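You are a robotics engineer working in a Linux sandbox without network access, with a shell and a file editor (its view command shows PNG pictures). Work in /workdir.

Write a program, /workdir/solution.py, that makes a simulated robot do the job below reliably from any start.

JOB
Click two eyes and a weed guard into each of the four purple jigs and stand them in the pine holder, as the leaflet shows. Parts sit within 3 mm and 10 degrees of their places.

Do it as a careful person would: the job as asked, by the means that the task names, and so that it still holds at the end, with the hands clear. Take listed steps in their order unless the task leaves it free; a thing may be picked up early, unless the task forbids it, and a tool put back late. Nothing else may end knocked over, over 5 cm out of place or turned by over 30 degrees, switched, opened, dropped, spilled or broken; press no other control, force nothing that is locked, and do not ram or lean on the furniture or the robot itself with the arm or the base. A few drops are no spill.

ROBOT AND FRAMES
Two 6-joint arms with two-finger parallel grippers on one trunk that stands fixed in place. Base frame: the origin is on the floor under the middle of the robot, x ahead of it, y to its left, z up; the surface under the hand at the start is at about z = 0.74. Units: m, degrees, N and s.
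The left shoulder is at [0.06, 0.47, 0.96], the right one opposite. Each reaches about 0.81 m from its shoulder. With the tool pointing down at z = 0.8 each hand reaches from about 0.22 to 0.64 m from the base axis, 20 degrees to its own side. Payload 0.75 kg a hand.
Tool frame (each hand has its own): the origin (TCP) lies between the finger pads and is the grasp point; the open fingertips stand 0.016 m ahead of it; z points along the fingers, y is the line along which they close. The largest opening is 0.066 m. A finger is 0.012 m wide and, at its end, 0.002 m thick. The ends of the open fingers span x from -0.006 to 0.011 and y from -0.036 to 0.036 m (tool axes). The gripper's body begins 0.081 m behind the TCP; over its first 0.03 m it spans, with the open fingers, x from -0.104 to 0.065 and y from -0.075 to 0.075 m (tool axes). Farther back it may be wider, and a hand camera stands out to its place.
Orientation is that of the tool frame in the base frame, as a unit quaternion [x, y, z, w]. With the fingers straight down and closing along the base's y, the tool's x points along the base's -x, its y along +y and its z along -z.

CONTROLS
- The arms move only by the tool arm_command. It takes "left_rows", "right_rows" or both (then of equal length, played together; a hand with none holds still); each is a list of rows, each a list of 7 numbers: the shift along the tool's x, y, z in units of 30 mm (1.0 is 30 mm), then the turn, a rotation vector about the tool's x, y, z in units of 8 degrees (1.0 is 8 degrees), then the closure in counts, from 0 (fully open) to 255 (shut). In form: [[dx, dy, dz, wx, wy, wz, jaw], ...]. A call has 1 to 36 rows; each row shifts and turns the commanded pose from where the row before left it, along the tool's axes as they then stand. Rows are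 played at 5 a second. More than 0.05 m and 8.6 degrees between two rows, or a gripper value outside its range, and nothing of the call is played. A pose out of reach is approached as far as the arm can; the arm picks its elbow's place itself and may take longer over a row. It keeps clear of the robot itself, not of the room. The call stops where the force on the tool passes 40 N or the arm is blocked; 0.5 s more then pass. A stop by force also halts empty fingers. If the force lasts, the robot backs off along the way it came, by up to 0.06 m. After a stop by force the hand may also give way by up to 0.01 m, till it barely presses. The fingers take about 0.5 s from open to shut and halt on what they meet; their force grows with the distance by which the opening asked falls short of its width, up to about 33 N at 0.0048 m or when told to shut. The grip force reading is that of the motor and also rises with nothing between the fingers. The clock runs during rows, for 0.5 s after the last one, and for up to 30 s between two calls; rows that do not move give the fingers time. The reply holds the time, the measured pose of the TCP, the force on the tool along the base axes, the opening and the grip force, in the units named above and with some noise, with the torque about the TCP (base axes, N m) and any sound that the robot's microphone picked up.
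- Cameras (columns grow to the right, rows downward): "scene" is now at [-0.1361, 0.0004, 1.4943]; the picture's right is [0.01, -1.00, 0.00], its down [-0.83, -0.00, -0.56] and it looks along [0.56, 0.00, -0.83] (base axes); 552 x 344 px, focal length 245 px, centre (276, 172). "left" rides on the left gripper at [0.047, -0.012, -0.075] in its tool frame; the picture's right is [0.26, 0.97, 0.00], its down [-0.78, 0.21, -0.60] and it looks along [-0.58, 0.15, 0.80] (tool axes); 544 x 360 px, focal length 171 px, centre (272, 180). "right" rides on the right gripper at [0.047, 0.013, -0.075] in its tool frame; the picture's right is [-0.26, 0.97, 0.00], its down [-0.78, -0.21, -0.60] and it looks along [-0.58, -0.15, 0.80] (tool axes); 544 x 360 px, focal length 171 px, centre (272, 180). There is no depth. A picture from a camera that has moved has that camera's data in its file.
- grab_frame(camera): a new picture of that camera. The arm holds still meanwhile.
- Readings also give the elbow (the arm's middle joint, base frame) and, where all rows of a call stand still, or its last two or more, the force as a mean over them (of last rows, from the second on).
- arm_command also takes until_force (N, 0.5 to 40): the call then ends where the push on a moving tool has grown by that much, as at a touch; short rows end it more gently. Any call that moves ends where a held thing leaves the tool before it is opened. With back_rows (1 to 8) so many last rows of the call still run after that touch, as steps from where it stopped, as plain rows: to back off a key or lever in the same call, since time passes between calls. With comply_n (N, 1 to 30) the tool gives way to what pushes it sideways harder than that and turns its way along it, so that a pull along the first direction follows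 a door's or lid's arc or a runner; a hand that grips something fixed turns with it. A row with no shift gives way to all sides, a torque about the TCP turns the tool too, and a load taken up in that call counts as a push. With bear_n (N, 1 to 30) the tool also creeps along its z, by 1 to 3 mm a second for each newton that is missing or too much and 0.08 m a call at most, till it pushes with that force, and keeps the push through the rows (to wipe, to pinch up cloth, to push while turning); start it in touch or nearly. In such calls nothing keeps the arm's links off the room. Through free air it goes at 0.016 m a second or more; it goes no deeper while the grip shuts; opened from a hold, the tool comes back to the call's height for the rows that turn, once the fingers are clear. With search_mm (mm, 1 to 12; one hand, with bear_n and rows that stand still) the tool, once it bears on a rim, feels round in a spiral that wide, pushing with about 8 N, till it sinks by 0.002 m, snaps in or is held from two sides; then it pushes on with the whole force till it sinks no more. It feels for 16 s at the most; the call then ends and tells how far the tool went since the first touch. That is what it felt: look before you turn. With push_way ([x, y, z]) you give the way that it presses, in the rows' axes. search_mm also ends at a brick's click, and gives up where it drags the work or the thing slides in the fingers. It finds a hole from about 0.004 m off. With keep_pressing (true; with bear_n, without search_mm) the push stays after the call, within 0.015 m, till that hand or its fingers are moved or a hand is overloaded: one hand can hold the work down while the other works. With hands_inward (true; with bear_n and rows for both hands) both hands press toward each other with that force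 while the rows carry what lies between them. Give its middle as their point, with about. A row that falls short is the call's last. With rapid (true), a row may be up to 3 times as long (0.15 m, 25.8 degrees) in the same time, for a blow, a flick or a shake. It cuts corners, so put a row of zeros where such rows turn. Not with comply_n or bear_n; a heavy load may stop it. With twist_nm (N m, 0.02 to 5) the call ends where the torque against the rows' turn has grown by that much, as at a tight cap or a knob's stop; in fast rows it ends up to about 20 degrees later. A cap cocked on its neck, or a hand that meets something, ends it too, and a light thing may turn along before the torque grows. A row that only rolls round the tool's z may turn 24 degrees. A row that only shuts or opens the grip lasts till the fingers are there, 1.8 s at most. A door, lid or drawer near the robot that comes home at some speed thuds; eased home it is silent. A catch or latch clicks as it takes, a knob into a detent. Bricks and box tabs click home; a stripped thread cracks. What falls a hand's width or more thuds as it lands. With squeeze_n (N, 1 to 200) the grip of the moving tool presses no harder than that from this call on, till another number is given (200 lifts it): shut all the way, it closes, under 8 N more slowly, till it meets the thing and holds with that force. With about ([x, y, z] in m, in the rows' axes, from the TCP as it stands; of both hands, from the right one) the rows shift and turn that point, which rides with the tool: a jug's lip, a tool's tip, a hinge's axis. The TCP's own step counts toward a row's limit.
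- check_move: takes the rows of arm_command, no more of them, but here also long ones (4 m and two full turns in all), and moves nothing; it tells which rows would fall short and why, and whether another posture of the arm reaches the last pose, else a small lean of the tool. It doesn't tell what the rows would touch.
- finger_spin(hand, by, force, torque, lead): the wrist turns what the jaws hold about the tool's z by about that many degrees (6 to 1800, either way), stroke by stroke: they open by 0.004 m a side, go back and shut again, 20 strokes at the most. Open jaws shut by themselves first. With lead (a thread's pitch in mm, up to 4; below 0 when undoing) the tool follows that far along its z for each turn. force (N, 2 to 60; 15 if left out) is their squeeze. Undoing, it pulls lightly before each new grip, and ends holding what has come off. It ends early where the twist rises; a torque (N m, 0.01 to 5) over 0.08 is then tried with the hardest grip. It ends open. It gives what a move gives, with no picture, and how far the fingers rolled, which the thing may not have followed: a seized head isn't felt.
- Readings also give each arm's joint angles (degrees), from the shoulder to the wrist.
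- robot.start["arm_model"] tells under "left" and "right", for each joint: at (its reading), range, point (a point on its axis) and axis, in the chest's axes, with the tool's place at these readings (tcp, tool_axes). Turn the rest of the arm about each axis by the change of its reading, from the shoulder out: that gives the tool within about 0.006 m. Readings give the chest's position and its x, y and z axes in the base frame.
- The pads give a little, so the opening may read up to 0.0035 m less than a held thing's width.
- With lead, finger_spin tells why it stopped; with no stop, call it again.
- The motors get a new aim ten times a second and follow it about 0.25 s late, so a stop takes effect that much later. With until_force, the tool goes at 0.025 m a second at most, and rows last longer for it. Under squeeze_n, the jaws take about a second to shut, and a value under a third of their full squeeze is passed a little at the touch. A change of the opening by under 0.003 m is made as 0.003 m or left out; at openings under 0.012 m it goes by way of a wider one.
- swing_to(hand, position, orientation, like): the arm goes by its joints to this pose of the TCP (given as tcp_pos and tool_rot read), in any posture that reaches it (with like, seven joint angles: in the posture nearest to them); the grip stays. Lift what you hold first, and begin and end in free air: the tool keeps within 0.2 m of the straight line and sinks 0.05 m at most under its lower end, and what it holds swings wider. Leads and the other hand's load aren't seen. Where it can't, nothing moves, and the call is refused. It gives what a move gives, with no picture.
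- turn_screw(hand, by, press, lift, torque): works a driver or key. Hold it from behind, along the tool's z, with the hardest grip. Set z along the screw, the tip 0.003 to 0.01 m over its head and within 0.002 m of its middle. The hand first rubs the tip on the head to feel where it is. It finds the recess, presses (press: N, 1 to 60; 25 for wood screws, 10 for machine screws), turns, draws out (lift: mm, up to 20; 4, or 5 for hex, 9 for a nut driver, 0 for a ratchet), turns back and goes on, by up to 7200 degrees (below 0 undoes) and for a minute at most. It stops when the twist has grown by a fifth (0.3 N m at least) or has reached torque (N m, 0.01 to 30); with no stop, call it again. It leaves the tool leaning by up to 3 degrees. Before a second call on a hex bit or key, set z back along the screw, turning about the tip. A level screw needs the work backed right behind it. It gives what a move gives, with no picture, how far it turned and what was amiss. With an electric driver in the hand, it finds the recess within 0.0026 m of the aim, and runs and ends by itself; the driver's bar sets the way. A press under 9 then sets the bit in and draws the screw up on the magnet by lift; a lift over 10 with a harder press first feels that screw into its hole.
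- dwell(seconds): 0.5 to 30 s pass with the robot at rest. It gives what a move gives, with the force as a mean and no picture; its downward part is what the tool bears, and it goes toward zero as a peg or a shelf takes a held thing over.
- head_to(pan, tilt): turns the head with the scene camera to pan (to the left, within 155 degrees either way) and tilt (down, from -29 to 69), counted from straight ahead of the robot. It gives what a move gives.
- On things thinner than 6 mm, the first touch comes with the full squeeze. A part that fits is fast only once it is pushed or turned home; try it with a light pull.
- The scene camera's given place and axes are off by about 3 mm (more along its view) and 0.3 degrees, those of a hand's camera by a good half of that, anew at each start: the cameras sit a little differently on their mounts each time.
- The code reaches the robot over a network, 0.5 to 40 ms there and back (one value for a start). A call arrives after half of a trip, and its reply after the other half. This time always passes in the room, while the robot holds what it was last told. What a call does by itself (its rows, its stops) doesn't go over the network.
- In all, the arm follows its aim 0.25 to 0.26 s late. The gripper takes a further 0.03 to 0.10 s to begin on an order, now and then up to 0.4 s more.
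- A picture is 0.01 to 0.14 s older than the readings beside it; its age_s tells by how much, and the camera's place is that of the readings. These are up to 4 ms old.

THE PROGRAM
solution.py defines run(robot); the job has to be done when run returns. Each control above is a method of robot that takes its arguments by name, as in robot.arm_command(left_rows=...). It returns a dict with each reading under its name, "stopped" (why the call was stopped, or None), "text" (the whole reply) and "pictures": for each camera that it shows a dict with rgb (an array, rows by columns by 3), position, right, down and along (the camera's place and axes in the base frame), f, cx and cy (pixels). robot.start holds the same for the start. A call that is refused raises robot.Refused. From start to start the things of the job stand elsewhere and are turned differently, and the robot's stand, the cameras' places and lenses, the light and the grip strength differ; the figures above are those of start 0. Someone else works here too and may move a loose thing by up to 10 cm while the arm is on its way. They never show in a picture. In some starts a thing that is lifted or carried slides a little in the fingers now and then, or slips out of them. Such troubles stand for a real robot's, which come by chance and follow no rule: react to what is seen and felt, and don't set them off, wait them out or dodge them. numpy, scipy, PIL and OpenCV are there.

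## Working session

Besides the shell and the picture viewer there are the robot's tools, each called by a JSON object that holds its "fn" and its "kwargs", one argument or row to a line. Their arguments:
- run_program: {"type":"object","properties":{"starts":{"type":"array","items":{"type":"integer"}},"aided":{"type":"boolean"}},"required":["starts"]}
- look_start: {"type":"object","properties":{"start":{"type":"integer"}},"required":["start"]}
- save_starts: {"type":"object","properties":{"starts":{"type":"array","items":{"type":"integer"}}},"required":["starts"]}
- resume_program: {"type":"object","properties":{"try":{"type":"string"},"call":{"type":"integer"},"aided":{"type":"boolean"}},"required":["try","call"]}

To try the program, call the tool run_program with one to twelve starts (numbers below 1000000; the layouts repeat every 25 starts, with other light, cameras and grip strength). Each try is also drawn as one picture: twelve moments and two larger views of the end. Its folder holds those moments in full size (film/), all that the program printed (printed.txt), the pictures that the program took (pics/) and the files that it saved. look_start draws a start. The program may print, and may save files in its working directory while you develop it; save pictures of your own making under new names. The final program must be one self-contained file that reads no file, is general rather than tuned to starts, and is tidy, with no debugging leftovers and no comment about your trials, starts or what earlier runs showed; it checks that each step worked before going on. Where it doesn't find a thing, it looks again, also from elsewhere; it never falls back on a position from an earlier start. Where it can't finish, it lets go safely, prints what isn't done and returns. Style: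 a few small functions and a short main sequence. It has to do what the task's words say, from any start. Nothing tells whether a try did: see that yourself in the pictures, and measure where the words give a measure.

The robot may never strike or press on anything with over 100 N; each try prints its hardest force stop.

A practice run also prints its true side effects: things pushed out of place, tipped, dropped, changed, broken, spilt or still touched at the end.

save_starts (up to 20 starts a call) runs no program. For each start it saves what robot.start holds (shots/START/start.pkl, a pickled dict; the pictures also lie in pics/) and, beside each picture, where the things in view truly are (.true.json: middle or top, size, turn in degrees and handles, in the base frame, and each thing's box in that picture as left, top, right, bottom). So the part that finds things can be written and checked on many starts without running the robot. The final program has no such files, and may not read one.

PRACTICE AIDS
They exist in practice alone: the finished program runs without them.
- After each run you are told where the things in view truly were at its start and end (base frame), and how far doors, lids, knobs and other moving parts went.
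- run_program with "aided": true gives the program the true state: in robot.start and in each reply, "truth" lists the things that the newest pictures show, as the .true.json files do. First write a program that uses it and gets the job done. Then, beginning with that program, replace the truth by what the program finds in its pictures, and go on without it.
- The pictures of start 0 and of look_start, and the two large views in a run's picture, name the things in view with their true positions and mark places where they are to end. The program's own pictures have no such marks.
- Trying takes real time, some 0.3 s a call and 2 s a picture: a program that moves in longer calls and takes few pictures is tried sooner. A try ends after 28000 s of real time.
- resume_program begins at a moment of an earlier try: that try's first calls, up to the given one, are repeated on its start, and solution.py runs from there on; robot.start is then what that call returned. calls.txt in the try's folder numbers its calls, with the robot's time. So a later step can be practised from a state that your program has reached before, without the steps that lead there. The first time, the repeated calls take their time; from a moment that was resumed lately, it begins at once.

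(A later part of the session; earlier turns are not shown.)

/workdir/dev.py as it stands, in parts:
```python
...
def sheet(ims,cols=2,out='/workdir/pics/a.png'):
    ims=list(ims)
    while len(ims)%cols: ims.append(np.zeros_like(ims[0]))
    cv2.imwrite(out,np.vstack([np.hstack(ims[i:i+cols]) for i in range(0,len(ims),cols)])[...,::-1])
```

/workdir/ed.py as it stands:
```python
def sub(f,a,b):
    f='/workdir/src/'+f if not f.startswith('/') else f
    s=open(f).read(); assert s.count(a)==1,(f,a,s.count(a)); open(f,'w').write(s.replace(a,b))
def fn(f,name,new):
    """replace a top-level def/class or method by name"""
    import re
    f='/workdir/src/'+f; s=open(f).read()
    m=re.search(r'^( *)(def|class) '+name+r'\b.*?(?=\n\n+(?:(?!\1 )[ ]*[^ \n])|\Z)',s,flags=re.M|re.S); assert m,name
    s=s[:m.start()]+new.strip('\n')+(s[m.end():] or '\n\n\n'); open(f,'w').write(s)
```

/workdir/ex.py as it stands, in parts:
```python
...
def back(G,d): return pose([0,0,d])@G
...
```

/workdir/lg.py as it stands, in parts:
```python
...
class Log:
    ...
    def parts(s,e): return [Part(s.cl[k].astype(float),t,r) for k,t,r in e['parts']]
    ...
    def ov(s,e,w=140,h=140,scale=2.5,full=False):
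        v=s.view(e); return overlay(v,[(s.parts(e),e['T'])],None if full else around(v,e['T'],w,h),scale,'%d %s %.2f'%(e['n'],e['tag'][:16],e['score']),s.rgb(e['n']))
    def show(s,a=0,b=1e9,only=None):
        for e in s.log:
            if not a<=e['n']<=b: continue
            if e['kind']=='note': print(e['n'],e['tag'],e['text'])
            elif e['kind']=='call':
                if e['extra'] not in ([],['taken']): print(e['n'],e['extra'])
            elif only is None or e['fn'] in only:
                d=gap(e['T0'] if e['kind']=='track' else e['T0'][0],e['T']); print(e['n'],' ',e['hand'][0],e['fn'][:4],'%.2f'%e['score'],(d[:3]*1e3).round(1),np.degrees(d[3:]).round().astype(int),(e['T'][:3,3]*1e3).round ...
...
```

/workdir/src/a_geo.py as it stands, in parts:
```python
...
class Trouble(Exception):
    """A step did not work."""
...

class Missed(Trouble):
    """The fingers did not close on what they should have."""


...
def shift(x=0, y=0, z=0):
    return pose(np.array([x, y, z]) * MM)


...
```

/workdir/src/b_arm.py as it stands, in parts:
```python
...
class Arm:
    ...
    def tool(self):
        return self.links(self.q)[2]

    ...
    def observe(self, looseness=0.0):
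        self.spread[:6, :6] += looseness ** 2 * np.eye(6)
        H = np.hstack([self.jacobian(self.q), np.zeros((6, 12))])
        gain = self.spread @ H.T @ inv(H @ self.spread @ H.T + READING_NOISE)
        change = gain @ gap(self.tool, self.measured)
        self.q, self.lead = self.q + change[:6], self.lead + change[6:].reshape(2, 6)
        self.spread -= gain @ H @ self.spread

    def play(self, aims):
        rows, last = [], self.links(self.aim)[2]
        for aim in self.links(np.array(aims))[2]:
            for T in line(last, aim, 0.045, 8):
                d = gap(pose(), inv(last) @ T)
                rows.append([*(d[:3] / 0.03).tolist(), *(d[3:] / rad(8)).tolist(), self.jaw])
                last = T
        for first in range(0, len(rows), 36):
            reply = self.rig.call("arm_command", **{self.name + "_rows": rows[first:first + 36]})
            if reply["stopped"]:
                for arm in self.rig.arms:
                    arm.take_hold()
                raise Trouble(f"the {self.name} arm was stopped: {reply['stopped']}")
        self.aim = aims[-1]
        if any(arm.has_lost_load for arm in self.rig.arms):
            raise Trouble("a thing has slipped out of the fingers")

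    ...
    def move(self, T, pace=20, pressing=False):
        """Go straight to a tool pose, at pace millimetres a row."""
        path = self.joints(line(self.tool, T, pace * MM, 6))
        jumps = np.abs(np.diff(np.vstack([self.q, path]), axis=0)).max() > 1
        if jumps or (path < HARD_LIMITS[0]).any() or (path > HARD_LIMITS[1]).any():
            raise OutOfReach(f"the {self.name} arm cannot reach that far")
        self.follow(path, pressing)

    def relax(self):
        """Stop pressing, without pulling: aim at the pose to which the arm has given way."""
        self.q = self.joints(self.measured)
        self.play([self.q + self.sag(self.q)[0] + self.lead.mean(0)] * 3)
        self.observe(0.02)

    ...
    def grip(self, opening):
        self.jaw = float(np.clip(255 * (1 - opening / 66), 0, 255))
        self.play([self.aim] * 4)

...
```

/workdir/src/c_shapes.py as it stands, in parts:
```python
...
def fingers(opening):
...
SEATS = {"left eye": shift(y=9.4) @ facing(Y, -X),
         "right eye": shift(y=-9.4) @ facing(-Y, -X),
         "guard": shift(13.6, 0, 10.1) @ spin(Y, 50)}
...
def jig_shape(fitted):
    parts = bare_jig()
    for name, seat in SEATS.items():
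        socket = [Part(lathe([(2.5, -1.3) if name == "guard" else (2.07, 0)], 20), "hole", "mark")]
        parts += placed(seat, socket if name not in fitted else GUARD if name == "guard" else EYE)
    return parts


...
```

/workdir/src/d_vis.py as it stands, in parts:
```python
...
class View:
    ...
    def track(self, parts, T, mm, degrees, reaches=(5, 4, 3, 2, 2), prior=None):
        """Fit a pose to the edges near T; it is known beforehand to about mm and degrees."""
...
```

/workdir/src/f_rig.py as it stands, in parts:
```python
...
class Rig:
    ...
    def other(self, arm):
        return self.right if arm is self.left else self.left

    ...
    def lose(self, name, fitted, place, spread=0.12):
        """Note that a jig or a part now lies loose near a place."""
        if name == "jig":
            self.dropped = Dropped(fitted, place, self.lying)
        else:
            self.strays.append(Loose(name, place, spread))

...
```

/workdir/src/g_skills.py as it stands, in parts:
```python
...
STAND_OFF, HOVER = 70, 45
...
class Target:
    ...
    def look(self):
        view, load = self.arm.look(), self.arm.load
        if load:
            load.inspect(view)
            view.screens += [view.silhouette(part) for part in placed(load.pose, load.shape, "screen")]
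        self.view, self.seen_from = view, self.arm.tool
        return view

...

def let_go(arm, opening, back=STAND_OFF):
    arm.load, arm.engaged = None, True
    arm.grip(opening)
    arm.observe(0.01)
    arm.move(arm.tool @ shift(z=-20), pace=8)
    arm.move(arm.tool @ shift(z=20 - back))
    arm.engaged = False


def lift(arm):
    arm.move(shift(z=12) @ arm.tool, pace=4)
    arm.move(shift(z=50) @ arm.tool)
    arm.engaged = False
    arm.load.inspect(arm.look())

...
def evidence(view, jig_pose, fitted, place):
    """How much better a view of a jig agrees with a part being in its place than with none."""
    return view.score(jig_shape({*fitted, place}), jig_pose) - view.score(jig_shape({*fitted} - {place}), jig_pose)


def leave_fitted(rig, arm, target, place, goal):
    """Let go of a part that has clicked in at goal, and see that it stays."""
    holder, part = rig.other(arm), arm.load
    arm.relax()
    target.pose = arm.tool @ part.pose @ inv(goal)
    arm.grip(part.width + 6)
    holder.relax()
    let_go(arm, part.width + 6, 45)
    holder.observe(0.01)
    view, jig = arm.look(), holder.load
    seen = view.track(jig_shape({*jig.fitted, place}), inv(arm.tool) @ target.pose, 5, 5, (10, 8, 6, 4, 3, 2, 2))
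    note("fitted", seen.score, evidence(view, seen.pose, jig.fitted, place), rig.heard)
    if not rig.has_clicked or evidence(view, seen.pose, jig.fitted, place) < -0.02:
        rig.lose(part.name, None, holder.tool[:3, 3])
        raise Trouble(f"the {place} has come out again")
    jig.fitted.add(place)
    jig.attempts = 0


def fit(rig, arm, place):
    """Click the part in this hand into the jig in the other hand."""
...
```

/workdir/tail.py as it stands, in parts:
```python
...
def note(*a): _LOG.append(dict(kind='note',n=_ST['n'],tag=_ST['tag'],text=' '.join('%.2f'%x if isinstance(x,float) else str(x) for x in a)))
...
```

```bash
cd /workdir && python sm.py 041_start323 2>/dev/null | awk '$1>3300' | sed 's/|d1[0-9] l[-0-9.]* f[0-9]*//g' | cut -c1-200; python sm.py 041_start222 | grep EXC | cut -c1-250
```

```text
3424 fit:right,left eye al39 sc0.75 in0.61 d14 l7.0 f15 EXC Trouble('the left eye does not click in')
3585 take_over:right al0 sc9.00 in9.00  
3585 put_away:right al31 sc0.74 in0.65 d14 l4.8 f21 
3698 take_over:left al5 sc0.80 in0.72  
3719 fetch_part:right,eye al12 sc0.54 in0.77  
3762 fit:right,left eye al17 sc0.14 in0.33 d14 l1.8 f14|d79 l-52.5 f18 regain 0.35 0.68 [ 1.3 21.1] EXC Trouble('a thing is not where it was expected')
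3851 put_away:right al15 sc0.84 in0.50 d14 l5.4 f24 
3906 fetch_part:right,eye al3 sc0.67 in0.71  
3921 fit:right,left eye al0 sc0.16 in0.33  regain 0.33 0.73 [ 4.4 49.6] EXC Trouble('a thing has slid in the fingers')
3929 take_over:right al0 sc9.00 in9.00  
3929 put_away:right al10 sc0.19 in0.66 d14 l-0.3 f16 EXC Trouble('the eye does not go back into the board') EXC Trouble('the eye does not go back into the board')
3972 fetch_stray:right,eye al8 sc0.00 in0.76  speck 0.78 0.20 [ 482. -283.  756.] grip [51. 12.] [22. 41.] 1 speck 0.77 0.17 [ 480. -282.  756.] ground -0.47 there [-1.   0.2 -0.2] slant [23. 41.] 0.7
4010 put_away:right al0 sc9.00 in9.00  
4010 lay_down:right al0 sc9.00 in9.00  lay [ 400. -154.  747.] [-75. -38.  54.] 0.00
4022 fetch_stray:right,eye al0 sc0.85 in9.00  EXC Trouble('the loose eye is not in sight')
4029 fetch_stray:right,eye al3 sc0.18 in0.83  speck 0.83 0.17 [ 421. -142.  744.] grip [48. 24.] [24.  4.] 14 speck 0.83 0.17 [ 420. -143.  744.] ground -3.46 there [ 0.1  1.5 -1. ] slant [27.  5.] 0.
4055 put_away:right al3 sc0.74 in0.66 d14 l-0.0 f14 
4072 take_over:right al6 sc0.67 in0.74  EXC Trouble('the hand does not get to its mark')
4098 take_over:right al6 sc0.67 in0.76  EXC Trouble('the hand does not get to its mark')
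4124 take_over:right al16 sc0.50 in0.70  4178:['stopped in row 3 (right hand): the force on the tool passed its limit at 40 N (the readings are from af EXC Refused('it found no way there; nothing move
4183 lay_down:left al0 sc9.00 in9.00  lay [400. 122. 756.] [-92.  38.   3.] 0.00
4193 fetch_jig: al3 sc0.36 in9.00  EXC Trouble('the jig is not where it was expected')
4213 fetch_jig: al4 sc0.41 in9.00  EXC Trouble('the jig is not where it was expected')
4232 fetch_jig: al7 sc0.19 in9.00  EXC Trouble('the jig is not where it was expected')
4264 fetch_jig: al5 sc0.29 in9.00  EXC Trouble('the jig is not where it was expected')
4286 fetch_jig: al6 sc0.29 in9.00  EXC Trouble('the jig is not where it was expected')
4310 fetch_jig: al0 sc0.84 in9.00  EXC OutOfReach('no posture reaches there')
4316 fetch_jig: al5 sc0.77 in9.00  EXC Missed('the grip on the jig failed')
4340 fetch_jig: al8 sc0.74 in9.00  EXC Missed('the grip on the jig failed')
4373 fetch_jig: al0 sc0.76 in9.00  EXC OutOfReach('no posture reaches there')
4379 fetch_jig: al2 sc0.38 in9.00  EXC Trouble('the jig is not where it was expected')
4394 fetch_jig: al2 sc0.32 in9.00  EXC Trouble('the jig is not where it was expected')
4409 fetch_jig: al0 sc0.84 in9.00  EXC OutOfReach('no posture reaches there')
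4415 fetch_jig: al2 sc0.39 in9.00  EXC Trouble('the jig is not where it was expected')
4430 fetch_jig: al7 sc0.39 in9.00  EXC OutOfReach('the left arm cannot reach that far')
4452 fetch_jig: al0 sc0.85 in9.00  EXC OutOfReach('no posture reaches there')
4458 fetch_jig: al1 sc0.53 in9.00  EXC OutOfReach('the left arm cannot reach that far')
4468 fetch_jig: al4 sc0.13 in0.53  
4487 lay_down:left al0 sc9.00 in9.00  lay [392. 130. 758.] [ 15. -15. -98.] 0.00
4497 fetch_jig: al5 sc0.31 in0.61  
4520 lay_down:left al0 sc9.00 in9.00  lay [400. 202. 766.] [  1.  15. -99.] 0.00
4530 fetch_jig: al6 sc0.56 in9.00  EXC Missed('the grip on the jig failed')
1240 take_over:right al5 sc0.45 in0.72  EXC Trouble('a thing is not where it was expected')
```

```bash
cd /workdir && python - <<'E'
from lg import *
L=Log('041_start323')
L.show(4193,4232,only=('find','update'))
es=[e for e in L.looks if 4193<=e['n']<=4232 and e['fn'] in('find','update')]
L2=Log('041_start222'); L2.show(1240,1262,only=('find','update','<genexpr>'))
es2=[e for e in L2.looks if 1240<=e['n']<=1262 and e['fn'] in('find','update')][-3:]
sheet([L.ov(e,260,200,1.5) for e in es][:9]+[L2.ov(e,260,200,1.5) for e in es2],4)
E
```

```text
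4193 fetch_jig: begin
4197   l find 0.88 [-8.2 -4.2 13. ] [ 48 -21 -66] [  9.2  -4.8 114.3]
4200   l find 0.86 [ 12.9 -10.3   4.4] [0 1 1] [ 15.1 -11.9  84.1]
4202   l upda 0.87 [-0.2  1.8  0.7] [-1  0 -1] [ 4.3 -1.  51.4]
4202 fetch_jig: align [-0.5 -0.6 -0.1] [ 1.5 -0.2  0.5] 0
4204   l upda 0.78 [-0.   2.   1.1] [ 0  1 -1] [ 4.4 -1.9 27.4]
4204 fetch_jig: align [-0.2 -0.9 -2.2] [ 0.4 -1.3  0.6] 0
4207   l upda 0.56 [-0.3  2.7  2.4] [4 1 0] [ 4.9 -3.7 16.4]
4207 fetch_jig: align [-1.  -0.3 -5.4] [-3.9 -1.   0.1] 0
4210   l upda 0.36 [-1.6  3.9  2.5] [-3 -2  2] [ 4.4 -1.2 17.2]
4211   l find 0.69 [-3.7  6.   6. ] [34  3 13] [ 2.4  0.8 20.7]
4211 fetch_jig: EXC Trouble('the jig is not where it was expected')
4213 fetch_jig: begin
4216   l find 0.92 [-1.5 -6.  15.3] [-151  -91  -11] [ 18.3  -8.5 110.6]
4219   l find 0.90 [-0.8  2.4  0.7] [-4  5 -1] [30.2  0.2 84.4]
4221   l upda 0.87 [-1.2 -1.  -1.1] [-3  0  0] [30.3 -1.8 53.6]
4221 fetch_jig: align [0.6 4.7 1.3] [ 3.  -0.2 -0.2] 0
4223   l upda 0.56 [-0.9  0.4 -0.8] [ 0 -1  0] [30.2  0.1 27.4]
4223 fetch_jig: align [-0.4  2.6  2.5] [6.5 1.7 0.2] 0
4225   l upda 0.63 [ 1.1  0.1 -0. ] [-5  1  0] [32.3 -1.7 28.9]
4225 fetch_jig: align [-1.1  3.9 -0.3] [ 4.8 -1.   0.5] 0
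4227   l upda 0.53 [0.2 0.1 0.2] [-5  0  0] [32.1 -0.6 29.6]
4227 fetch_jig: align [-1.4  2.8 -0.5] [4.4 0.1 0.1] 0
4229   l upda 0.41 [ 0.1 -0.1 -0.6] [7 1 0] [31.6  0.1 28.2]
4230   l find 0.61 [-0.  -0.3 -2. ] [-7  5  0] [31.5 -0.1 26.8]
4230 fetch_jig: EXC Trouble('the jig is not where it was expected')
4232 fetch_jig: begin
1240 fit:right,left eye fitted 0.79 0.11 heard: snap
1240 take_over:right begin
1242 take_over:right way 12 -0.08 0.99
1246   r find 0.74 [-0.5 -5.5  8.2] [4 2 2] [ 26.1 -10.3  99.6]
1248   r upda 0.73 [ 1.5  2.4 -0.4] [3 0 1] [27.6  2.8 55.6]
1248 take_over:right align [ 0.9 -4.6  3.2] [-2.6  0.6 -1.4] 0
1251   r upda 0.66 [ 1.3  0.7 -0.3] [3 0 1] [28.8  1.  31.8]
1251 take_over:right align [ 0.3 -1.7  0.6] [-2.5  0.1 -1.4] 0
1254   r upda 0.45 [ 1.4  0.8 -1.4] [-1  1  1] [27.6  0.3 16.3]
1254   r <gen 0.59 [-1.5 -1.7  4.8] [8 3 1] [27.3 -0.7 15.2]
1254   r <gen 0.55 [ 1.1  0.2 -9.6] [ 8 10  1] [27.4 -0.2 12.5]
1254 take_over:right align [1.7 0.4 1.9] [ 1.2 -0.4 -0.7] 0
1257   r upda 0.54 [-0.5  0.2  0. ] [-4  2 -1] [27.6 -0.5 18.4]
1257   r <gen 0.57 [-1.4 -1.6  4. ] [13  3  2] [27.4 -1.3 16.6]
1257   r <gen 0.54 [ 1.   0.1 -8.7] [13  6  2] [27.3 -1.1 15.5]
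1257 take_over:right align [ 2.3  2.  -0.9] [ 5.6 -2.1  0.5] 0
1260   r upda 0.69 [-0. -1.  1.] [ 6 -3  1] [28.5 -2.9 21.6]
1260 take_over:right align [-0.2  1.  -2.2] [-6.5  2.5 -0.8] 0
```

View /workdir/pics/a.png

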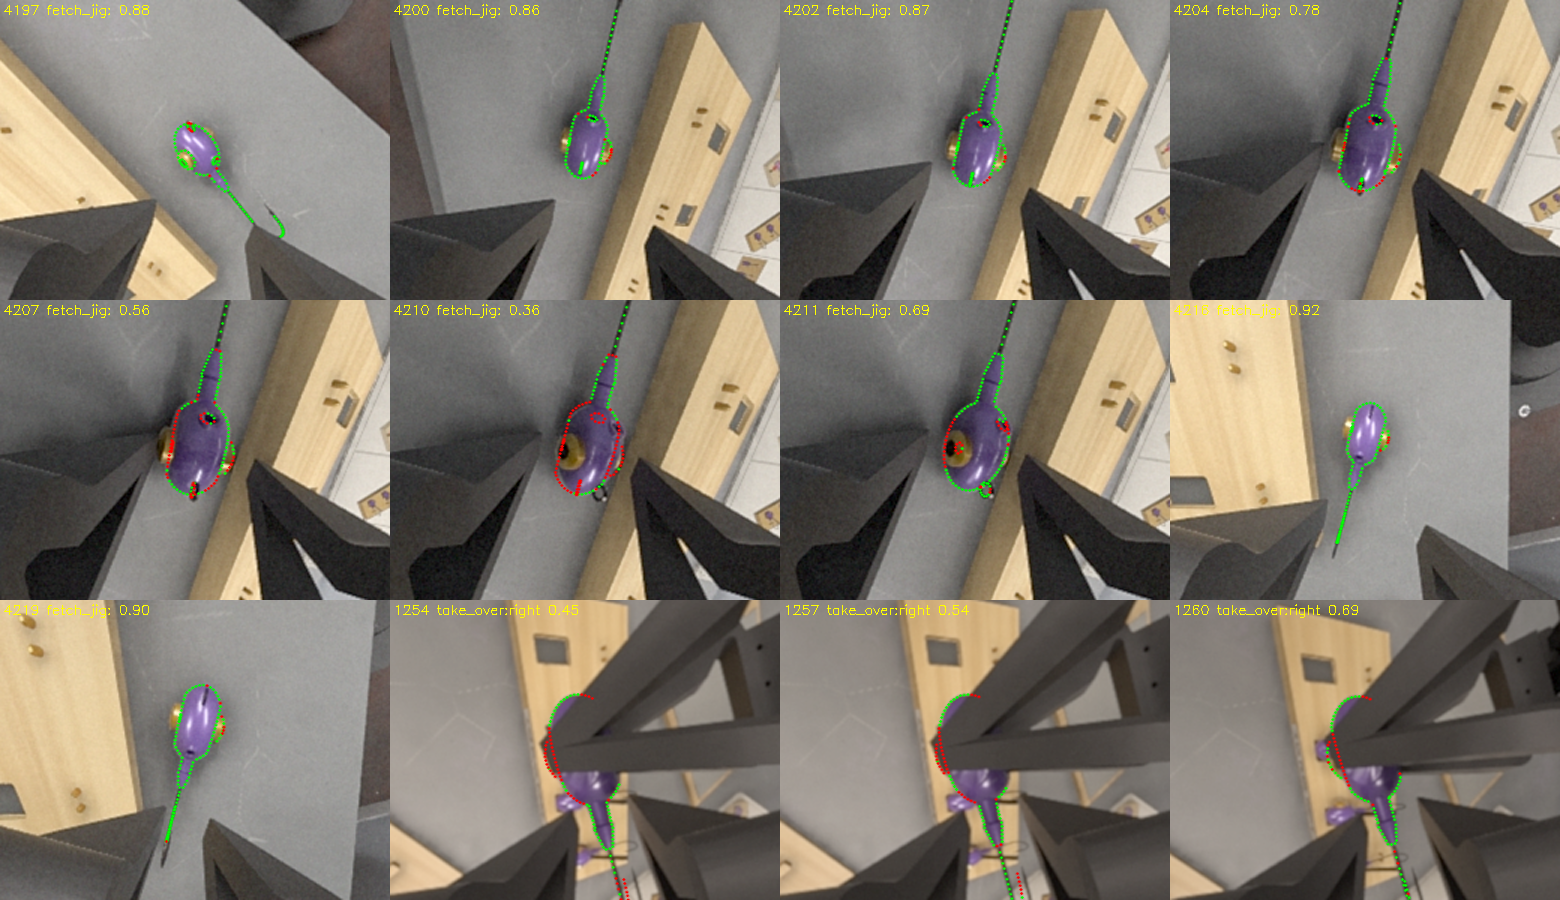

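```bash
cd /workdir && python - <<'E'
from ed import *
sub('a_geo.py','''class Missed(Trouble):''','''class Parted(Trouble):
    """A move has ended where something left the fingers."""


class Missed(Trouble):''')
sub('b_arm.py','''                raise Trouble(f"the {self.name} arm was stopped: {reply['stopped']}")''',
'''                kind = Parted if "left the tool" in reply["stopped"] else Trouble
                raise kind(f"the {self.name} arm was {reply['stopped']}")''')
fn('g_skills.py','let_go','''
def let_go(arm, opening, back=STAND_OFF):
    """Open and draw back. Fingers that still brush the thing get the move stopped as they part from it."""
    arm.load, arm.engaged = None, True
    arm.grip(opening)
    arm.observe(0.01)
    start = arm.tool
    for mm, pace in ((20, 8), (back, 20)):
        try:
            arm.move(start @ shift(z=-mm), pace)
        except Parted:
            arm.move(start @ shift(z=-mm), pace)
    arm.engaged = False
''')
fn('g_skills.py','leave_fitted','''
def leave_fitted(rig, arm, target, place, goal):
    """Let go of a part that has clicked in at goal, without pulling at it, and see that it stays."""
    holder, part, jig = rig.other(arm), arm.load, rig.other(arm).load
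    arm.relax()
    target.pose = arm.tool @ part.pose @ inv(goal)
    arm.load, jig.attempts = None, 0
    jig.fitted.add(place)
    arm.grip(part.width + 6)
    holder.relax()
    let_go(arm, part.width + 6, 45)
    holder.observe(0.01)
    view = arm.look()
    seen = view.track(jig.shape, inv(arm.tool) @ target.pose, 5, 5, (10, 8, 6, 4, 3, 2, 2))
    note("fitted", seen.score, evidence(view, seen.pose, jig.fitted, place), rig.heard)
    if not rig.has_clicked or evidence(view, seen.pose, jig.fitted, place) < -0.02:
        jig.fitted.remove(place)
        rig.lose(part.name, None, holder.tool[:3, 3])
        raise Trouble(f"the {place} has come out again")
''')
E
cat > /tmp/ev.py <<'E'
import sys; sys.path.insert(0,'/workdir')
from lg import *
from multiprocessing import Pool
def one(d):
    L=Log(d); out=[]
    begins=[e for e in L.log if e['kind']=='note' and e['text']=='begin' and e['tag'].startswith('fit')]
    for b in begins:
        place=b['tag'].split(',')[1]
        es=[e for e in L.looks if e['n']>b['n'] and e['tag']==b['tag'] and e['fn'] in('find','update') and e['n']<b['n']+14][:2]
        row=[]
        for e in es:
            v=L.view(e); parts=L.parts(e)
            fitted={'left eye' if p.cloud[:,1].mean()>0 else 'right eye' for p in parts if p.tint=='gold'}
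            T=v.track(jig_shape(fitted|{place}),e['T'],2,2).pose
            row+=[evidence(v,e['T'],fitted,place),evidence(v,T,fitted,place)]
        if len(row)==4: out.append((d[-12:],b['n'],place,np.array(row)))
    return out
if __name__=='__main__':
    np.set_printoptions(precision=2)
    with Pool(2) as p: R=sum(p.map(one,sorted(glob.glob('/workdir/runs/041_start*')+glob.glob('/workdir/runs/036_start*'))),[])
    for place in SEATS:
        ok=np.array([r[3] for r in R if r[2]==place and r[0][-3:] not in('304','323')])
        print(place,len(ok),'empty: top3',np.sort(ok,0)[-3:].round(2).tolist())
    f=np.array([r[3] for r in R if r[0][-3:] in('304','323') and r[1]>80 and r[2]=='left eye'])
    print(len(f),'filled percentiles 10/25/50',np.percentile(f,[10,25,50],axis=0).round(2).tolist())
E
python /tmp/ev.py
```

```text
left eye 89 empty: top3 [[-0.13, -0.12, -0.14, -0.14], [-0.13, -0.11, -0.12, -0.13], [-0.05, -0.09, -0.07, -0.05]]
right eye 89 empty: top3 [[-0.08, -0.06, -0.08, -0.08], [-0.04, -0.04, -0.07, -0.06], [-0.02, -0.02, -0.02, -0.02]]
guard 90 empty: top3 [[-0.06, -0.02, -0.1, -0.1], [-0.05, -0.02, -0.1, -0.08], [-0.04, -0.01, -0.09, -0.08]]
25 filled percentiles 10/25/50 [[-0.1, 0.01, -0.12, 0.05], [-0.07, 0.07, -0.11, 0.07], [-0.05, 0.09, -0.1, 0.07]]
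```

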